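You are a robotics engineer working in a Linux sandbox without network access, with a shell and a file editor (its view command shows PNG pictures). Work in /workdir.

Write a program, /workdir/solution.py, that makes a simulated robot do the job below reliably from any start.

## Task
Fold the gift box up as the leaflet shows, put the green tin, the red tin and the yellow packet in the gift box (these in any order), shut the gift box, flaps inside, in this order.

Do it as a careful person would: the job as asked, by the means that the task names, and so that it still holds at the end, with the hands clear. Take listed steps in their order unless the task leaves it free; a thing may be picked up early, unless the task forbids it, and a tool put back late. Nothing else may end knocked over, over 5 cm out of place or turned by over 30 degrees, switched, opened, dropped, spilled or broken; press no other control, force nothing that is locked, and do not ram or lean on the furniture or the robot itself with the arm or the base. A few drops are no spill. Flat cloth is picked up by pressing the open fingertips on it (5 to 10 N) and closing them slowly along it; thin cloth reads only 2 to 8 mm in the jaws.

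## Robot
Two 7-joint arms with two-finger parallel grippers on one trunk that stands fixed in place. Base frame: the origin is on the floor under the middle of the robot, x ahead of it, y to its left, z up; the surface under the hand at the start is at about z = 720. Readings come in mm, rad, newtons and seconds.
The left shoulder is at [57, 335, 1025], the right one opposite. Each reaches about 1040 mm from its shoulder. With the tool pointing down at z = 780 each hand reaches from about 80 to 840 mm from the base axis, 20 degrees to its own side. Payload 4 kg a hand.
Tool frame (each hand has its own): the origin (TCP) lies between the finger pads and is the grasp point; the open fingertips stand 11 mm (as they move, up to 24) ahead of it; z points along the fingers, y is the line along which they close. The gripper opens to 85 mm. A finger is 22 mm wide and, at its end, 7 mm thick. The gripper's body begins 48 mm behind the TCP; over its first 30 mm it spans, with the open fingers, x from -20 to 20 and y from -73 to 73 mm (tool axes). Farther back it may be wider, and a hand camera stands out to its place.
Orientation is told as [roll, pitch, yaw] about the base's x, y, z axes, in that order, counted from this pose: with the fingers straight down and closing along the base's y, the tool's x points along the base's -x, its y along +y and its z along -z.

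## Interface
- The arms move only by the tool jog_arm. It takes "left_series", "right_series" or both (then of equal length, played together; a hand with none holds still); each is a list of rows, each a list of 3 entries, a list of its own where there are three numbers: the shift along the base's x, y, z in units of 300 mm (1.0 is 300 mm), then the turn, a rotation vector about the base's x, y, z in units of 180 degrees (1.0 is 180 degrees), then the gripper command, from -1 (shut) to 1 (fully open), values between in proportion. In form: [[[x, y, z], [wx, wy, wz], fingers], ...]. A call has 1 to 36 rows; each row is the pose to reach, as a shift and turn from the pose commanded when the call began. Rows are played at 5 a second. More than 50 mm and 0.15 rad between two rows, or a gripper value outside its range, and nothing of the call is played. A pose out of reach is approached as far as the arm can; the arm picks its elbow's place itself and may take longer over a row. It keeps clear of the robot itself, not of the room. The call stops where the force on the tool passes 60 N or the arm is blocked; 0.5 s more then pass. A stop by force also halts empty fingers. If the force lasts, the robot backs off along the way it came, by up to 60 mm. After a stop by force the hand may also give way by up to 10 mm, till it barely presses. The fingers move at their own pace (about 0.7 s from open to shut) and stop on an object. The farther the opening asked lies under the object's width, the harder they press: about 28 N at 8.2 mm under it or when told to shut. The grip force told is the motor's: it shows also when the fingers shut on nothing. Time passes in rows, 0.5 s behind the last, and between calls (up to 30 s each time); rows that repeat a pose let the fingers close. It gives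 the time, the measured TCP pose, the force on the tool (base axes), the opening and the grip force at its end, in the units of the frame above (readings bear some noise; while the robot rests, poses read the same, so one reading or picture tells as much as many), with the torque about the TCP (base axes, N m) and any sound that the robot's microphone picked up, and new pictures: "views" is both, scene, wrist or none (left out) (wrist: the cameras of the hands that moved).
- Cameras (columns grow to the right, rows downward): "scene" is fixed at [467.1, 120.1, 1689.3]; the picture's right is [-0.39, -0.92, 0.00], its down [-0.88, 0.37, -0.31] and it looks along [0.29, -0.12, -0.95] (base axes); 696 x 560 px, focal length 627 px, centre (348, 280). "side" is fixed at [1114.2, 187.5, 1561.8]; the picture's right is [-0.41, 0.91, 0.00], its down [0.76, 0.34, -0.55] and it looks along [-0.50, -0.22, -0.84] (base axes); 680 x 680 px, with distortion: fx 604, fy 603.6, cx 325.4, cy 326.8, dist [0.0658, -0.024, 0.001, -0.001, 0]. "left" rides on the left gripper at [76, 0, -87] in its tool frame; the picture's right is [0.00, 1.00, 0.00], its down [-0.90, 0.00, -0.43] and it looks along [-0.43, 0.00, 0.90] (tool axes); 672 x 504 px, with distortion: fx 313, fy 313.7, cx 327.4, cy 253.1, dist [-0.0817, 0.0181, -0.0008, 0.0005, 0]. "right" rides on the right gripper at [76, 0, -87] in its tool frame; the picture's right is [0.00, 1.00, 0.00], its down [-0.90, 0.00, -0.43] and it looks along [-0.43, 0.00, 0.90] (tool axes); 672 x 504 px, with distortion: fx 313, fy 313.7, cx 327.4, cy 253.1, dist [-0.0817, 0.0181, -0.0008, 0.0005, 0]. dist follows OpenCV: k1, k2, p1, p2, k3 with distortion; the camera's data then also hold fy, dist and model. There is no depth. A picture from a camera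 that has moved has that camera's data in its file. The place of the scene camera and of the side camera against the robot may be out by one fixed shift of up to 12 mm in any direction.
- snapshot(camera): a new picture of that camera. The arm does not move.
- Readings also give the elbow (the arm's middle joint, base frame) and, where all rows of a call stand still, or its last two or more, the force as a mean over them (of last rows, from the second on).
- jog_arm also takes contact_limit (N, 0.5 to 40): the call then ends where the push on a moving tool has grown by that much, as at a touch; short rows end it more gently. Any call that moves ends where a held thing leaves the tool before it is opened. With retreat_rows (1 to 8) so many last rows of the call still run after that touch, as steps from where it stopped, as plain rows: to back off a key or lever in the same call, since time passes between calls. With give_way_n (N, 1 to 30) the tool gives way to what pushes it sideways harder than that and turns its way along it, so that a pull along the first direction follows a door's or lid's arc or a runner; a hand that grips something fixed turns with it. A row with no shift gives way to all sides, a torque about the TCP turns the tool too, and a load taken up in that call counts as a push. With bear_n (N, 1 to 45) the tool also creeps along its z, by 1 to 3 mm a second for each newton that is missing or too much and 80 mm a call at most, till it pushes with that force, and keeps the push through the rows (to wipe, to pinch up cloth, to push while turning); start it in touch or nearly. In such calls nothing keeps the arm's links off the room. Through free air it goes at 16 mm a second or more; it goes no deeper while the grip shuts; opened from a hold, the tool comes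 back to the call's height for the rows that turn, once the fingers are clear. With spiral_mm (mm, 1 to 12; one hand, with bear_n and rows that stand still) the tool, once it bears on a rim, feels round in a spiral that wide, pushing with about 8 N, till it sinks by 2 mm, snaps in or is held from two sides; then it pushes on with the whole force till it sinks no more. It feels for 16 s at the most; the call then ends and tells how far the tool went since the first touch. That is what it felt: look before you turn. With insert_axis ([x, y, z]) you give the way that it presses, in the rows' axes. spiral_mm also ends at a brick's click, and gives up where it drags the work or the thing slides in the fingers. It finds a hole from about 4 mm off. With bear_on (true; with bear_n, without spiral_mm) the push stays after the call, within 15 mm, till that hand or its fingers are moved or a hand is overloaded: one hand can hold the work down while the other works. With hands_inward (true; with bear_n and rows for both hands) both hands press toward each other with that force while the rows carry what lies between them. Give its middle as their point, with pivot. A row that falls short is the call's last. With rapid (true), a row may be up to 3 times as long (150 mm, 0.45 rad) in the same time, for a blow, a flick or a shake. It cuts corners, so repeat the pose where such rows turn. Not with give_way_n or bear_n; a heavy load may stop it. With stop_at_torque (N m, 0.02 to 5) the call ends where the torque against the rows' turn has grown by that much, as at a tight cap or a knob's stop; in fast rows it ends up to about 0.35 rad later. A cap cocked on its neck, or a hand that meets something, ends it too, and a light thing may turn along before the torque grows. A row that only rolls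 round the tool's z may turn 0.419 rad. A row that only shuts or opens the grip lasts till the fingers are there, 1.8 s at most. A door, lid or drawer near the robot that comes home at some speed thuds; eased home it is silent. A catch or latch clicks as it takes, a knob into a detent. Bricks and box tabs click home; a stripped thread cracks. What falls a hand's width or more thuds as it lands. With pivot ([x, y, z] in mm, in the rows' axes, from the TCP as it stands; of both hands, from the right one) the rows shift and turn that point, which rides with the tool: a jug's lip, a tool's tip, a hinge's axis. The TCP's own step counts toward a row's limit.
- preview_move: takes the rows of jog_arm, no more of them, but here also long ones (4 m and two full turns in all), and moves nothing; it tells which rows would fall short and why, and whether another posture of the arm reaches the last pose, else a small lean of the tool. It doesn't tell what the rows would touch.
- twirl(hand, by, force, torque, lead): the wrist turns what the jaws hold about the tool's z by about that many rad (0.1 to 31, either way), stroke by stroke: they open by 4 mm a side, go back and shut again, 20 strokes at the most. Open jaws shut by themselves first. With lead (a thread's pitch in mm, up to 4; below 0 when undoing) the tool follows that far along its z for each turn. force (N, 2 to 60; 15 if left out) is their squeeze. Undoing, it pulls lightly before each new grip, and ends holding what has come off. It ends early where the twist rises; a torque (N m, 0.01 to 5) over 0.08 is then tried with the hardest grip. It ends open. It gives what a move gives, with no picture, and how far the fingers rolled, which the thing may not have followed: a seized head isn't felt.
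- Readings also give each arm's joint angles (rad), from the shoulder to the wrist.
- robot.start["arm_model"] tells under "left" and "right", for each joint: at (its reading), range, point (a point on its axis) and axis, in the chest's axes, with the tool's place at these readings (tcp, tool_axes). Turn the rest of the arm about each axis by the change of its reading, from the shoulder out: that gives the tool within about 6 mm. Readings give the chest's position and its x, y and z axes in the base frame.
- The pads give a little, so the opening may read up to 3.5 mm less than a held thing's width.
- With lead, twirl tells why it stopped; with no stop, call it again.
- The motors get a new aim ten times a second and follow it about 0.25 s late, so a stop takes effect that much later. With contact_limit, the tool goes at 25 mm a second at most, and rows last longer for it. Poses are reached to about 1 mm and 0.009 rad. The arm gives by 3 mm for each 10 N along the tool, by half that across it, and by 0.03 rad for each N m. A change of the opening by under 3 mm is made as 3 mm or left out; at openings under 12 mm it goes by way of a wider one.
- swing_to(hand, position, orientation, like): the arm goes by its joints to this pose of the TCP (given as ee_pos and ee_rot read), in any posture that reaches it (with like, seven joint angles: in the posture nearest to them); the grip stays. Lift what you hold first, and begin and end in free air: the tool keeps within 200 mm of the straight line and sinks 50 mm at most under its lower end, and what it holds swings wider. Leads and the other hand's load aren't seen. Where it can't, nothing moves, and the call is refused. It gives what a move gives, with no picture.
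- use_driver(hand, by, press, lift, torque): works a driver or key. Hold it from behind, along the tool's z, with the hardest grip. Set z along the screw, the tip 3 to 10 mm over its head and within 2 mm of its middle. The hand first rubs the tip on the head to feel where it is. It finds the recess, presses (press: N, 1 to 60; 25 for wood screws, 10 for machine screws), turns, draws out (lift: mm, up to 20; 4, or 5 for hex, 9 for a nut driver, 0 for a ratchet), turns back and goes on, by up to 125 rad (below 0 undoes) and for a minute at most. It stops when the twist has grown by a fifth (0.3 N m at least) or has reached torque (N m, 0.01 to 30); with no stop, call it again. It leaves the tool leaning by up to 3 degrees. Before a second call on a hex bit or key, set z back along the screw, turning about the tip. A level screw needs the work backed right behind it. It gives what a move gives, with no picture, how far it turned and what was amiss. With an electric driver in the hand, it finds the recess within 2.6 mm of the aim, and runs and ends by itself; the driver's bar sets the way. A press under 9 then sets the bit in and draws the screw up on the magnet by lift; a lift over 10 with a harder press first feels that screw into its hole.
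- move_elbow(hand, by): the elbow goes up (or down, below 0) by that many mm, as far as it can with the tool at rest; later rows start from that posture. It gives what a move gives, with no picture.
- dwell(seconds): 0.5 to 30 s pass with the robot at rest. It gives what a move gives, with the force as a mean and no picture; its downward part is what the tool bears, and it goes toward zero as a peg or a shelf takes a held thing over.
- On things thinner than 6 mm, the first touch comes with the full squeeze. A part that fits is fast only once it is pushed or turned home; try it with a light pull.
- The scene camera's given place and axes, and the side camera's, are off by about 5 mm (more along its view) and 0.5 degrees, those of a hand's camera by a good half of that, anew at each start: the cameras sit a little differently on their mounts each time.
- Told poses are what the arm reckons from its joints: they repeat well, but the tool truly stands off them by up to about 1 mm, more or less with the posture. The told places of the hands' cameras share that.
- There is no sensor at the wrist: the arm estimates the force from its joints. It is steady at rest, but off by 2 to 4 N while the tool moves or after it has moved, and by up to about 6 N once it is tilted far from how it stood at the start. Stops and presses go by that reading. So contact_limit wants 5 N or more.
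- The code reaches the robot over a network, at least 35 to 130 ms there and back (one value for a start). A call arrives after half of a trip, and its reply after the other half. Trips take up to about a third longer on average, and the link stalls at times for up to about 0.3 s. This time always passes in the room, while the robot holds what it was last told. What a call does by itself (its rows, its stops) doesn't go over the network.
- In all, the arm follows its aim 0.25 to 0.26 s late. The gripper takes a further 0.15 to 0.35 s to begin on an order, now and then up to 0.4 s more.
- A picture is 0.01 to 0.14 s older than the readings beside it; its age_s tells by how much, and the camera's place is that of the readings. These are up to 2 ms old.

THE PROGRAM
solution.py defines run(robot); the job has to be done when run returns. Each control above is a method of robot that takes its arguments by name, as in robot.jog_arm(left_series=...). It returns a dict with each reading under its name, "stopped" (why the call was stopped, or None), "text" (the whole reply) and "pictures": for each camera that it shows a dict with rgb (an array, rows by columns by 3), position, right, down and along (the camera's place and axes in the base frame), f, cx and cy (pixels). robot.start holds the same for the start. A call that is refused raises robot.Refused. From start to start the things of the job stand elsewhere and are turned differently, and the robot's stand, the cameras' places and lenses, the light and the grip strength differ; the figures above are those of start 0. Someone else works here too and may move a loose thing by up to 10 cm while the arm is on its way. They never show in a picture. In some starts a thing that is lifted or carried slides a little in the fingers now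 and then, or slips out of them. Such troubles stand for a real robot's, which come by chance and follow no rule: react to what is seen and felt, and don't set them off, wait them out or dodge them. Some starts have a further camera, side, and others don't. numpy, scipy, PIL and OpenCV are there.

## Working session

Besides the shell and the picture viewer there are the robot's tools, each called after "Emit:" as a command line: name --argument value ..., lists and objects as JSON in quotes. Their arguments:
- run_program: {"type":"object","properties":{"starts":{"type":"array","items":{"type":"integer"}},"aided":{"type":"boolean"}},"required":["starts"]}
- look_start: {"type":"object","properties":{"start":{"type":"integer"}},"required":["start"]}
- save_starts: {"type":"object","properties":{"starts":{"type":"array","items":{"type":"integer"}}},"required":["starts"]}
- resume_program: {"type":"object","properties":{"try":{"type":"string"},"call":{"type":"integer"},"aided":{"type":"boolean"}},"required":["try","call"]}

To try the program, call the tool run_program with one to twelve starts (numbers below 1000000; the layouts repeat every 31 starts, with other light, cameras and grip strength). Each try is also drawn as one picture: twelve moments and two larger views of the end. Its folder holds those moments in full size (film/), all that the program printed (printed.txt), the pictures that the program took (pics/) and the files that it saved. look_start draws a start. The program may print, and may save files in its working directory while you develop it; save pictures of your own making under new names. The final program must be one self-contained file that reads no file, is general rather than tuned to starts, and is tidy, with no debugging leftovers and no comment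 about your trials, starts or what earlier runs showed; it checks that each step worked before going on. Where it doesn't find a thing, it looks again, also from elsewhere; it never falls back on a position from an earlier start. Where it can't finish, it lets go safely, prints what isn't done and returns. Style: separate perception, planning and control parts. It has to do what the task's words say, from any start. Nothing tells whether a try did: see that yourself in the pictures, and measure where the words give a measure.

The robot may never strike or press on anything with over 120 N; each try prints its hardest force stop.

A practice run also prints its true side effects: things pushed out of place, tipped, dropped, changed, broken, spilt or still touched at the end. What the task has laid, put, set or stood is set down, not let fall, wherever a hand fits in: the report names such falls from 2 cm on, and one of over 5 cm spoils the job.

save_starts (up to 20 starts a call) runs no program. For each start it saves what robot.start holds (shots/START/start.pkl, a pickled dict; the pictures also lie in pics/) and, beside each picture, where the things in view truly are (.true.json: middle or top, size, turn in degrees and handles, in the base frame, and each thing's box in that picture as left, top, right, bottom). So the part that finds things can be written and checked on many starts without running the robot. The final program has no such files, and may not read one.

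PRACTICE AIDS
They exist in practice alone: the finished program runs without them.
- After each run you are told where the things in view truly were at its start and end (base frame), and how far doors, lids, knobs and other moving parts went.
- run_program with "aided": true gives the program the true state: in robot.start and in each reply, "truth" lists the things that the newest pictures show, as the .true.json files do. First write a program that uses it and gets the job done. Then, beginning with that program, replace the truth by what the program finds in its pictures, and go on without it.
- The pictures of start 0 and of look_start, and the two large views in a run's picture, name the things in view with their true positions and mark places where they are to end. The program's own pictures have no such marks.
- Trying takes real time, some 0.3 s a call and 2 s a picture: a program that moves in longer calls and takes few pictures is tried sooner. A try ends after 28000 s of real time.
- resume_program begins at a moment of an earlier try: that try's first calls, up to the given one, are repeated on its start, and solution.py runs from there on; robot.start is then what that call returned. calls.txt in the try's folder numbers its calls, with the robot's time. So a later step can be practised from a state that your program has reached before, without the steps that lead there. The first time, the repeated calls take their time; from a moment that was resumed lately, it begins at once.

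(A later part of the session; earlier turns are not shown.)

```bash
cd /workdir; ls; wc -l core.py sight.py dev/*.py; cat core.py
```

```text
__pycache__
core.py
dev
pics
runs
shots
sight.py
solution.py
start0
  1389 core.py
   443 sight.py
    68 dev/clear.py
  1355 dev/core_053.py
    21 dev/data.py
    34 dev/full_aided.py
    21 dev/geo.py
    71 dev/harness.py
   137 dev/lib.py
    34 dev/p1.py
    45 dev/p2.py
    14 dev/sheet.py
    30 dev/shut_test.py
    25 dev/t1.py
    21 dev/t2.py
    21 dev/t3.py
    34 dev/t4.py
    15 dev/t5.py
    15 dev/t6.py
    20 dev/t7.py
    39 dev/t8.py
    22 dev/t9.py
  3874 total
"""Fold a mailer box from its flat blank, fill it and shut it."""
import re
from itertools import product

import cv2
import numpy as np
from scipy.spatial.distance import cdist
from scipy.spatial.transform import Rotation

# ----------------------------------------------------------------------------
# Geometry (mm, degrees)
# ----------------------------------------------------------------------------
X, Y, UP = np.eye(3)
TABLE = 720.0
BOARD = 6.0                             # the thickness of the board on which the items lie
HALF = 1.5                              # half the card's thickness
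TOOL_DOWN = np.diag([-1.0, 1.0, -1.0])
HANDS = ("left", "right")


class Trouble(Exception):
    """A step that did not work."""


def vec(*values):
    return np.array(values, float)


def unit(v):
    return v / np.linalg.norm(v)


def sind(a):
    return np.sin(np.radians(a))


def cosd(a):
    return np.cos(np.radians(a))


def ramp(x, x0, x1):
    return float(np.clip((x - x0) / (x1 - x0), 0.0, 1.0))


def turn(axis, degrees):
    x, y, z = axis
    k = np.array([[0, -z, y], [z, 0, -x], [-y, x, 0]])
    return np.eye(3) + sind(degrees) * k + (1 - cosd(degrees)) * k @ k


def rotvec(matrix):
    return Rotation.from_matrix(matrix).as_rotvec()


def wrap(degrees):
    return (degrees + 180.0) % 360.0 - 180.0


class Panel:
    """A stiff piece of the blank, drawn flat: u across, v from the front wall to the lid."""

    def __init__(self, parent, hinge, out, outline):
        self.parent = parent
        self.hinge = vec(*hinge, 0)
        self.out = vec(*out, 0)
        self.axis = np.cross(self.out, UP)
        self.outline = np.array([(u, v, 0) for u, v in outline], float)
        self.length = float(((self.outline - self.hinge) @ self.out).max())

    def mirrored(self, parent, su=1, sv=1):
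        flip = vec(su, sv)
        return Panel(parent, self.hinge[:2] * flip, self.out[:2] * flip, self.outline[:, :2] * flip)


def both_sides(half):
    return half + [(-u, v) for u, v in reversed(half)]


def make_panels():
    p = {
        "base": Panel(None, (0, 0), (0, 1), both_sides([(86.5, -76.5), (86.5, 76.5)])),
        "near side": Panel("base", (86.5, 0), (1, 0), [(86.5, -73.1), (139.8, -73.1), (139.8, 73.1), (86.5, 73.1)]),
        "near back ear": Panel("near side", (114, 73.1), (0, 1),
                               [(89.8, 73.1), (138, 73.1), (138, 112), (128, 132), (89.8, 132)]),
        "front": Panel("base", (0, -76.5), (0, -1), both_sides([(88, -76.5), (88, -129.7)])),
        "top": Panel("front", (0, -129.7), (0, -1), both_sides([(85, -129.7), (85, -136.3)])),
        "inner": Panel("top", (0, -136.3), (0, -1), both_sides(
            [(85, -136.3), (82.5, -186), (68, -186), (65, -189.2), (35, -189.2), (32, -186)])),
        "back": Panel("base", (0, 76.5), (0, 1), both_sides([(86.5, 76.5), (86.5, 129.5)])),
        "lid": Panel("back", (0, 129.5), (0, 1), both_sides([(82, 129.5), (82, 272.6)])),
        "flap": Panel("lid", (0, 272.6), (0, 1), both_sides([(78, 272.6), (66, 317)])),
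        "near wing": Panel("lid", (82, 216), (1, 0),
                           [(82, 134.5), (100, 142), (112, 156), (126, 184), (126, 249), (82, 266)]),
    }
    p["near front ear"] = p["near back ear"].mirrored("near side", sv=-1)
    for name in [n for n in p if n.startswith("near")]:
        p[name.replace("near", "far")] = p[name].mirrored(p[name].parent.replace("near", "far"), su=-1)
    return p


PANELS = make_panels()
TAB = 3.2                               # how far the inner wall's tabs stand out


class Box:
    """The box's place on the table and the angle of every crease."""

    def __init__(self, x, y, yaw, angles=None):
        self.x, self.y, self.yaw = float(x), float(y), float(yaw)
        self.angles = dict.fromkeys(PANELS, 0.0)
        self.angles.update(angles or {})
        self.frames = {"base": (turn(UP, self.yaw), vec(self.x, self.y, TABLE + HALF))}

    def folded(self, angles):
        return Box(self.x, self.y, self.yaw, {**self.angles, **angles})

    def placed(self, x, y, yaw):
        return Box(x, y, yaw, self.angles)

    def near(self, place, distance, degrees):
        return np.hypot(self.x - place.x, self.y - place.y) < distance and abs(wrap(self.yaw - place.yaw)) < degrees

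    def frame(self, name):
        """Rotation and offset that take a panel's flat drawing to the base frame."""
        if name not in self.frames:
            panel = PANELS[name]
            rot, off = self.frame(panel.parent)
            fold = turn(panel.axis, self.angles[name])
            self.frames[name] = rot @ fold, off + rot @ (panel.hinge - fold @ panel.hinge)
        return self.frames[name]

    def point(self, name, u, v, height=0.0):
        rot, off = self.frame(name)
        return rot @ vec(u, v, height) + off

    def crease(self, name):
        """Middle of a panel's crease, the way from it to the free edge, and the inner face's normal."""
        rot, off = self.frame(name)
        return rot @ PANELS[name].hinge + off, rot @ PANELS[name].out, rot[:, 2]

    def way(self, u, v):
        return turn(UP, self.yaw) @ vec(u, v, 0)

    def floor(self, u, v):
        return self.point("base", u, v, HALF)

    def local(self, position):
        return (position - self.floor(0, 0)) @ turn(UP, self.yaw)

    def holds(self, position):
        u, v, _ = self.local(position)
        return abs(u) < 86 and abs(v) < 76


class Item:
    """A tin or the packet: the middle of its underside, and the way of its long side."""

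    HEIGHT = 18.0
    SIZES = {"green tin": (56.0, 56.0), "red tin": (56.0, 56.0), "yellow packet": (78.0, 54.0)}

    def __init__(self, name, position, yaw):
        self.name, self.position, self.yaw = name, position, yaw
        self.length, self.width = self.SIZES[name]
        self.round = self.length == self.width
        self.long = turn(UP, yaw) @ X

    def reach(self, way):
        """How far it extends from its middle along a level direction."""
        if self.round:
            return self.width / 2
        return (self.length * abs(self.long @ way) + self.width * np.linalg.norm(np.cross(self.long, way))) / 2


# ----------------------------------------------------------------------------
# Planning: the gripper and the arms
# ----------------------------------------------------------------------------
TRAVEL = TABLE + 190
PAD = 11.0                              # half a finger's width
WRIST = 310.0                           # from the TCP back to the wrist's centre
UPPER_ARM, FOREARM = 421.0, 314.0
REACH = 705.0                           # from the shoulder to the wrist, with some bend left in the elbow
SHOULDER = {"left": vec(57, 335, 1025), "right": vec(57, -335, 1025)}
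PARKED = {"left": vec(380, 360, 980), "right": vec(380, -560, 980)}


def other(hand):
    return HANDS[hand == "left"]


def tip_ahead(width):
    """How far the fingertips stand ahead of the TCP."""
    return -32.85 + np.sqrt(3266 - (width / 2 - 5.8) ** 2)


def tool(camera_side, pitch=0.0):
    """Fingers down with the camera toward camera_side; pitch leans the hand that way."""
    side = unit(camera_side * vec(1, 1, 0))
    upright = np.column_stack([side, np.cross(-UP, side), -UP])
    return turn(np.cross(UP, side), pitch) @ upright


def pose(tip, rot, width, local=(0.0, 0.0)):
    """The hand's pose with a point of the fingertips' plane at tip."""
    return tip - rot @ vec(*local, tip_ahead(width)), rot, width


def raised(hand_pose, height):
    return hand_pose[0] + height * UP, *hand_pose[1:]


def stretch(hand, hand_pose):
    position, rot, _ = hand_pose
    return np.linalg.norm(position - WRIST * rot[:, 2] - SHOULDER[hand])


def above(hand, hand_pose):
    """The pose at travelling height over this one, drawn toward the shoulder if it is out of reach."""
    position, rot, width = hand_pose
    position = vec(*position[:2], TRAVEL)
    while stretch(hand, (position, rot, width)) > REACH:
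        position = position + 5 * unit((SHOULDER[hand] - position) * vec(1, 1, 0))
    return position, rot, width


def parked(hand, hand_pose):
    return PARKED[hand], tool(hand_pose[1][:, 0]), hand_pose[2]


def straight(start, goal, count):
    """Evenly spaced poses after start, up to goal."""
    twist = rotvec(goal[1] @ start[1].T)
    return [(start[0] + part * (goal[0] - start[0]), Rotation.from_rotvec(part * twist).as_matrix() @ start[1], goal[2])
            for part in np.arange(1, count + 1) / count]


class Arm:
    """Kinematics of one arm, to choose its posture."""

    ELBOW_OUT = -0.7

    def __init__(self, start, hand):
        model, chest = start["arm_model"][hand], vec(*start["chest position"])
        self.zero = np.array(model["at"])
        self.limits = np.array(model["range"])
        self.points = np.array(model["point"]) + chest
        self.axes = np.array([unit(vec(*a)) for a in model["axis"]])
        self.tcp = vec(*model["tcp"]) + chest
        self.rot = Rotation.from_matrix(np.array(model["tool_axes"]).T).as_matrix()

    def forward(self, joints):
        rot, off, points, axes = np.eye(3), np.zeros(3), [], []
        for point, axis, angle in zip(self.points, self.axes, joints - self.zero):
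            points.append(rot @ point + off)
            axes.append(rot @ axis)
            step = turn(axis, np.degrees(angle))
            off, rot = off + rot @ (point - step @ point), rot @ step
        return rot @ self.tcp + off, rot @ self.rot, np.array(points), np.array(axes)

    def strain(self, joints):
        """Each joint's reading from -1 to 1 over its range."""
        return (joints - self.limits.mean(axis=1)) / np.ptp(self.limits, axis=1) * 2

    def solve(self, position, rot, joints, easing=34):
        """Joint angles for a pose, and how far they miss it. The first steps also ease the posture."""
        for step in range(easing + 14):
            tcp, now, points, axes = self.forward(joints)
            error = np.r_[(position - tcp) / 300, rotvec(rot @ now.T)]
            if step > easing and np.linalg.norm(error) < 1e-3:
                break
            jacobian = np.vstack([np.cross(axes, tcp - points).T / 300, axes.T])
            inverse = jacobian.T @ np.linalg.inv(jacobian @ jacobian.T + 1e-3 * np.eye(6))
            move = inverse @ error
            if step < easing:
                ease = -0.5 * self.strain(joints) ** 21
                ease[2] += 0.5 * (self.ELBOW_OUT - joints[2])
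                move += (np.eye(7) - inverse @ jacobian) @ ease
            move *= min(1.0, 0.3 / max(abs(move).max(), 1e-9))
            joints = np.clip(joints + move, self.limits[:, 0] + 0.02, self.limits[:, 1] - 0.02)
        return joints, 300 * np.linalg.norm(error)

    def posture(self, position, rot):
        """Elbow-up joint angles for a pose, with the most room left in the wrist's roll."""
        options = [self.solve(position, rot, vec(-0.1, 0.7, -0.6, 1.4, 0.3, 1.2, roll)) for roll in (-2, 0, 2)]
        return min(options, key=lambda o: o[1] + abs(self.strain(o[0])[6]) + abs(o[0][2] - self.ELBOW_OUT))[0]


def balls(hand, hand_pose):
    """Centres and radii of balls that stand for a hand and its forearm; the first four are the fingers."""
    position, rot, width = hand_pose
    tip, gap = tip_ahead(width), width / 2
    paired = [(0, gap + 3, tip - 11, 12), (0, gap + 6, tip - 28, 13), (0, gap + 12, tip - 45, 18),
              (0, 42 + gap / 4, -62, 23), (78, 24, -100, 26)]
    local = np.array([(x, s * y, z, r) for x, y, z, r in paired for s in (1, -1)]
                     + [(0, 0, -75, 34), (-8, 0, -120, 50)] + [(0, 0, -z, 47) for z in (170, 215, 260, WRIST)])
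    centres = local[:, :3] @ rot.T + position
    wrist, shoulder = centres[-1], SHOULDER[hand]
    span = min(np.linalg.norm(wrist - shoulder), UPPER_ARM + FOREARM - 1)
    ahead = unit(wrist - shoulder)
    run = (span ** 2 + UPPER_ARM ** 2 - FOREARM ** 2) / (2 * span)
    bend = turn(ahead, -33 * np.sign(shoulder[1])) @ unit(UP - ahead[2] * ahead)
    elbow = shoulder + run * ahead + np.sqrt(UPPER_ARM ** 2 - run ** 2) * bend
    return np.vstack([centres, np.linspace(wrist, elbow, 7)[1:]]), np.r_[local[:, 3], [47] * 6]


def clearance(first, second):
    """The gap between two sets of balls. The first may be a stack of sets."""
    gaps = (cdist(first[0].reshape(-1, 3), second[0]) - second[1]).min(axis=1)
    return (gaps.reshape(first[0].shape[:-1]) - first[1]).min(axis=-1)


def joined(sets):
    return np.vstack([s[0] for s in sets]), np.concatenate([s[1] for s in sets])


def card_balls(box):
    """Points of the panels that stand up from the table."""
    points = []
    for name, panel in PANELS.items():
        rot, off = box.frame(name)
        rim = np.linspace(panel.outline, np.roll(panel.outline, 1, axis=0), 12).reshape(-1, 3)
        points += [(rim.mean(axis=0) + k * (rim - rim.mean(axis=0))) @ rot.T + off for k in (0.5, 1)]
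    points = np.vstack(points + [vec(0, 0, 3000)])
    points = points[points[:, 2] > TABLE + 6]
    return points, np.full(len(points), HALF)


def room_for(body, worker, card):
    """How well a holding hand keeps clear of the working hand, the raised card and the table."""
    table = (body[0][..., 6:, 2] - body[1][6:]).min(axis=-1) - TABLE
    return np.minimum.reduce([clearance(body, worker), 2 * clearance(body, card) + 15, 2 * table])


class Holds:
    """The ways in which a hand can press on a spot with shut fingers. An upright hand holds best."""

    def __init__(self, hand, arm, spot):
        self.arm, self.poses, leans = arm, [], []
        for lean, toward, camera in product((10, 20, 30, 38, 45), range(0, 360, 20), range(0, 360, 30)):
            rot = turn(turn(UP, toward) @ Y, lean) @ tool(turn(UP, camera) @ X)
            touch = pose(spot + (PAD * abs(rot[2, 0]) + 7 * abs(rot[2, 1])) * UP, rot, 0)
            if stretch(hand, touch) < REACH - 5:
                self.poses.append(touch)
                leans.append(lean)
        self.cost = 0.3 * (np.array(leans, float) - 10)
        self.bodies = [balls(hand, touch) for touch in self.poses]

    def best(self, worker, card):
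        """The best of them, as (merit, pose)."""
        if self.poses:
            room = room_for((np.array([body[0] for body in self.bodies]), self.bodies[0][1]), worker, card)
            merit = np.where(room > 8, np.minimum(room, 50) + 0.02 * np.minimum(room, 100) - self.cost, -np.inf)
            for k in np.argsort(-merit)[:40]:
                if merit[k] > -np.inf and abs(self.arm.strain(self.arm.posture(*self.poses[k][:2]))).max() < 0.9:
< truncated lines 388-1091 >
...= self.held[0]
            self.hands.park(other(hand))
            now = (*self.hands.measured(hand), self.hands.aim[hand][2])
            self.hands.move({hand: [raised(now, 2), raised(now, 12), raised(now, 70)]})
            self.held = None
            self.hands.rise(hand)

    def back_off(self):
        """Takes both hands away after a mishap, the working one first."""
        holder, self.held = self.held[0] if self.held else None, None
        for hand in 2 * sorted(HANDS, key=lambda hand: hand == holder):
            try:
                self.hands.withdraw(hand, 0 if hand == holder else 20)
            except Trouble:
                pass

    def pick_edge(self, hand, plan):
        """Takes a flat edge up on a finger, pushing it hard enough to keep it there. Returns the way on."""
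        if plan.found() > 16:
            return plan.arc(max(plan.found() - 15, plan.first()), plan.angle)
        hands, inward = self.hands, plan.PRELOAD
        hands.move({hand: plan.approach()}, step=4)
        rest = hands.force(hand)
        hands.move({hand: [plan.at_edge(inward, plan.ON_TABLE)]}, step=4)
        inward += np.clip(0.5 * (12 - (hands.force(hand) - rest) @ plan.out), -2, 6)
        hands.move({hand: plan.hand_over(inward)})
        inward += np.clip(0.5 * (9 - (hands.force(hand) - rest) @ plan.out), 0, 4)
        shift = (plan.PRELOAD - inward) * plan.out
        return [(position + shift, *rest) for position, *rest in plan.bend()]

    def choose(self, box, plans, spots, held=None):
        return share_work(self.hands.arms, plans(box), [box.floor(*spot) for spot in spots], held, self.tried)

    def take_places(self, plans, spots, keep=False):
        """One hand holds the box at one of the spots, the other goes to begin one of the plans. Returns the latter two."""
        hands = self.hands
        box = self.look()
        keep = keep and self.held and hands.force(self.held[0])[2] > 20
        _, rank, hand, touch = self.choose(box, plans, spots, self.held if keep else None)
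        if touch is None:
            raise Trouble("there is no way to hold the box while folding it")
        if not self.held or touch is not self.held[1]:
            self.let_go()
            hands.park(hand)
            hands.hover(other(hand), touch)
            self.confirm(box)
            self.hold(other(hand), touch)
        hands.hover(hand, plans(box)[rank].entry())
        plan = plans(self.confirm(box))[rank]
        self.tried.append(rank)
        hands.move({hand: [raised(plan.entry(), 70)] * 3 + [plan.entry()]})
        return hand, plan

    def fold(self, plans, spots, seconds=12, keep=False):
        """Bends a crease, keeps it bent for some seconds so that it sets, and lets it spring back."""
        hands = self.hands
        hand, plan = self.take_places(plans, spots, keep)
        hands.move({hand: self.pick_edge(hand, plan) if isinstance(plan, Raising) else plan.bend()}, spin=0.08)
        hands.wait(seconds)
        self.report('bent')
        hands.move({hand: plan.release()})
        hands.rise(hand)

    def draw_nearer(self, x):
        """Pushes the flat blank toward the robot till its base is at x."""
        hands, hand = self.hands, "right"
        self.let_go()
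        hands.park(other(hand))
        box = self.look()
        distance = (x - box.x) / box.way(1, 0)[0]
        for lean, camera in product((10, 20, 30), (1, -1)):
            plan = Drawing(box, camera, lean)
            if distance > 15 and within_reach(hand, hands.arms[hand], plan.push(distance)):
                hands.hover(hand, plan.entry())
                plan = Drawing(self.confirm(box), camera, lean)
                hands.move({hand: [raised(plan.entry(), 70)] * 3 + [plan.entry()]})
                hands.move({hand: plan.push(distance)}, step=10)
                hands.rise(hand)
                return

    def fold_side(self, name, nearest=None):
        """If the blank lies too far off for a firm hold, it is first drawn nearer, up to x = nearest."""
        def plans(box):
            return [Raising(box, name, 156, offset, pitch) for pitch in (20, 5, -5) for offset in (0, -35, 35)]

        sign = 1 if name.startswith("near") else -1
        spots = [(u * sign, v) for u in (-15, -45) for v in (0, -40, 40)]
        if nearest and self.choose(self.look(), plans, spots)[0] < 35:
            self.draw_nearer(nearest)
        self.fold(plans, spots)

    def fold_ear(self, name):
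        u = -30 if name.startswith("near") else 30
        spots = [(u, 0), (u, -40)] if "back" in name else [(u, 30), (u, -10), (1.6 * u, -40)]
        self.fold(lambda box: [Tucking(box, name, camera, lean) for lean in (0, 10, 20) for camera in (1, -1)], spots, 10, True)

    def curl_front(self):
        """The front wall is held down meanwhile, or else its crease might give in place of the top one."""
        self.fold(lambda box: [Curling(box, pitch, camera) for pitch in (20, 30) for camera in (1, -1)], [(0, -88)], 8)

    def lift_front(self):
        self.fold(lambda box: [Lifting(box, camera, lean) for lean in (0, 15, 30) for camera in (1, -1)], [(0, 35)], 5)

    def roll_front(self):
        """Rolls the inner wall over and presses its tabs home."""
        hands = self.hands
        hand, plan = self.take_places(lambda box: [Rolling(box, lean) for lean in (15, 30)], [(0, 35)], True)
        rest = hands.force(hand)
        hands.move({hand: plan.bend()}, spin=0.08)
        self.report('rolled')
        for height in (5, 10):
            if hands.opening(hand) > 12:
                hands.move({hand: [plan.astride(height, 0)] * 3})
        if hands.opening(hand) > 20:
            raise Trouble("the inner wall does not come down")
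        hands.move({hand: plan.lean_over()}, spin=0.08)
        hands.press(hand, plan.pressed(-12), 32, rest)
        self.report('pressed')
        hands.move({hand: plan.release()})
        hands.rise(hand)

    def fold_wing(self, name):
        u = -25 if name.startswith("near") else 25
        self.fold(lambda box: [Raising(box, name, 168, 0, pitch) for pitch in (20, 5, -5)],
                  [(u, 205), (1.8 * u, 190), (1.8 * u, 160)])

    def fold_flap(self):
        self.fold(lambda box: [Raising(box, "flap", 100, 0, pitch) for pitch in (20, 5, -5)],
                  [(0, 170), (0, 150)])

    def erect_back(self):
        self.fold(lambda box: [Erecting(box)], [(0, 0), (0, -20)], 6)

    def slide(self, hand, name, goal, camera):
        """Pinches a standing wall and slides the box to goal."""
        hands = self.hands

        def pinch(box, width):
            origin, up, normal = box.crease(name)
            side = np.cross(normal, up) * np.sign(np.cross(normal, up) @ camera)
            return pose(origin + 26 * up, np.column_stack([side, np.cross(-up, side), -up]), width)

        self.let_go()
        hands.park(other(hand))
        box = self.look()
        hands.hover(hand, pinch(box, 50))
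        box = self.confirm(box)
        hands.move({hand: [raised(pinch(box, 50), 60), pinch(box, 50)]})
        hands.move({hand: [pinch(box, w) for w in (35, 20, 8, 0, 0, 0, 0)]})
        swing = wrap(goal.yaw - box.yaw)
        stages = [Box(box.x + k * (goal.x - box.x), box.y + (k if goal.y > box.y else min(1, 2 * k)) * (goal.y - box.y),
                      box.yaw + k * swing, box.angles) for k in np.linspace(0, 1, 11)]
        hands.move({hand: [pinch(stage, 0) for stage in stages]}, step=20)
        hands.move({hand: [pinch(stages[-1], w) for w in (0, 20, 30, 30, 30)] + [raised(pinch(stages[-1], 30), 60)]})
        hands.rise(hand)

    def shut(self):
        hands = self.hands
        self.let_go()
        hands.park("right")
        box = self.look()
        hands.hover("left", Shutting(box).on_wall())
        plan = Shutting(self.confirm(box))
        self.hold("left", plan.on_wall(), 20)
        hands.hover("right", plan.entry())
        hands.move({"right": plan.bring_over()}, spin=0.08)
        self.report('over')
        hands.move({"left": plan.to_flap(hands.measured("left"))})
        self.held = None
        for k, stage in enumerate(plan.tuck()):
            hands.move(stage)
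            if k in (3, 4): self.report('tuck')
        hands.move({"left": plan.off_flap()})
        hands.move(plan.press_home(), step=20)
        hands.wait(10)
        self.report('home')
        hands.move({"right": plan.right_off()})
        hands.move({"left": plan.left_off()}, step=10)
        for hand in HANDS:
            hands.rise(hand)

    def report(self, tag):
        pass


class Packer:
    """The left hand's movements that fill the box."""

    HAND = "left"
    SLOTS = {"green tin": (-43, 39), "red tin": (-43, -23), "yellow packet": (30, 2)}
    LANDING = (5, 2)

    def __init__(self, hands, eyes):
        self.hands, self.eyes = hands, eyes

    def first_within_reach(self, plans):
        arm = self.hands.arms[self.HAND]
        return next((plan for plan in plans if within_reach(self.HAND, arm, plan.outline())), None)

    def carrying(self, item, box):
        spot = self.LANDING if item.round else self.SLOTS[item.name]
        sides = [item.position - SHOULDER[self.HAND]] if item.round else [item.long, -item.long]
        return self.first_within_reach(Carrying(item, box, spot, side, lean) for lean in range(0, 31, 5) for side in sides)

    def nudging(self, item, box):
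        goal = box.floor(*self.SLOTS[item.name])
        return self.first_within_reach(Nudging(item, goal, 1, -lean) for lean in range(0, 26, 5))

    def drawing(self, item, box):
        """Draws an item that is out of reach toward the shoulder, along its short side."""
        way = np.cross(UP, item.long)
        offset = (SHOULDER[self.HAND] - item.position) * vec(1, 1, 0)
        way = way * np.sign(way @ offset)
        goal = item.position + way * (np.linalg.norm(offset) - 670) / max(way @ unit(offset), 0.7)
        return self.first_within_reach(Nudging(item, goal, -1, lean) for lean in range(10, 51, 5))

    def choose(self, item, box):
        """The next move for an item, or None once it lies in its place."""
        u, v, _ = box.local(item.position)
        if abs(u) < 86 and abs(v) < 76:
            return self.nudging(item, box) if np.hypot(*(vec(u, v) - self.SLOTS[item.name])) > 8 else None
        plan = self.carrying(item, box) or self.drawing(item, box)
        if not plan:
            raise Trouble(f"the {item.name} is out of reach")
        return plan

    def carry(self, plan):
        hands, hand = self.hands, self.HAND
        hands.move({hand: plan.grasp()})
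        self.report('grasped')
        if abs(hands.opening(hand) - plan.item.width) > 6:
            hands.move({hand: [plan.entry()] * 3})
        elif hands.move({hand: plan.carry()}, step=25, may_stop=True) and hands.move({hand: plan.lower()}, step=12, may_stop=True):
            self.report('set down')
            hands.move({hand: plan.release()})

    def nudge(self, plan):
        self.hands.move({self.HAND: plan.push()}, step=8)
        self.report('pushed')
        self.hands.move({self.HAND: plan.release()})

    def pack(self, name):
        hands, hand = self.hands, self.HAND
        hands.park(other(hand))
        for _ in range(8):
            plan = self.choose(*self.eyes.item(name))
            if not plan:
                return
            hands.hover(hand, plan.entry())
            again = self.choose(*self.eyes.item(name))
            if type(again) is not type(plan) or np.linalg.norm(again.entry()[0] - plan.entry()[0]) > 25:
                continue
            hands.move({hand: [raised(again.entry(), 65)] * 2})
            if hands.move({hand: [again.entry()]}, step=12, may_stop=True):
                (self.carry if isinstance(again, Carrying) else self.nudge)(again)
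            hands.rise(hand)
        raise Trouble(f"the {name} is not in its place")

    def report(self, tag):
        pass


class Job:
    """The steps of the job in their order, each with its check."""

    TRIES = 5

    def __init__(self, hands, eyes):
        self.hands, self.eyes = hands, eyes
        self.folder, self.packer = Folder(hands, eyes.box), Packer(hands, eyes)
        self.place = self.slide = None

    def achieve(self, what, done, action, *arguments):
        """Repeats an action till it is seen to have worked. A box that has strayed is first slid back."""
        self.folder.tried = []
        for attempt in range(self.TRIES):
            self.eyes.tag = what
            try:
                if self.place and not self.eyes.box().near(self.place, *((8, 3) if attempt else (25, 6))):
                    self.slide(self.place)
                action(*arguments)
            except Trouble as trouble:
                print(f"{what}: {trouble}")
                self.folder.back_off()
            self.eyes.tag = 'after ' + what
            ok = done(self.eyes.box())
            self.report(what, ok)
            if ok:
                return
        raise Trouble(f"could not {what}")

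    def bend(self, name, least, action, *arguments):
        self.achieve(f"fold the {name}", lambda box: box.angles[name] > least, action, *arguments)

    def move_box(self, place, hand, wall, camera):
        self.place, self.slide = None, lambda goal: self.folder.slide(hand, wall, goal, camera)
        self.achieve("slide the box", lambda box: box.near(place, 15, 5), self.slide, place)
        self.place = place

    def fold_sides(self, place):
        self.bend("near side", 84, self.folder.fold_side, "near side", place.x)
        self.move_box(place, "right", "near side", Y)
        self.bend("far side", 84, self.folder.fold_side, "far side")
        for name in ("near back ear", "far back ear", "far front ear", "near front ear"):
            self.bend(name, 78, self.folder.fold_ear, name)

    def fold_front(self):
        def total(box, *names):
            return sum(box.angles[name] for name in names)

        self.achieve("raise the inner wall", lambda box: total(box, "top", "inner") > 42, self.folder.curl_front)
        self.bend("front", 18, self.folder.lift_front)
        self.achieve("lock the front wall", lambda box: box.angles["front"] > 80 and total(box, "top", "inner") > 165,
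                     self.folder.roll_front)

    def fold_lid(self, place):
        self.move_box(place, "left", "front", -X)
        for name in ("near wing", "far wing"):
            self.bend(name, 86, self.folder.fold_wing, name)
        self.bend("flap", 45, self.folder.fold_flap)
        self.bend("back", 22, self.folder.erect_back)
        self.folder.let_go()

    def fill(self):
        for name in Item.SIZES:
            self.eyes.tag = name
            self.packer.pack(name)

    def shut(self):
        self.achieve("shut the lid", lambda box: box.angles["back"] + box.angles["lid"] > 172, self.folder.shut)

    def report(self, what, ok):
        pass
```

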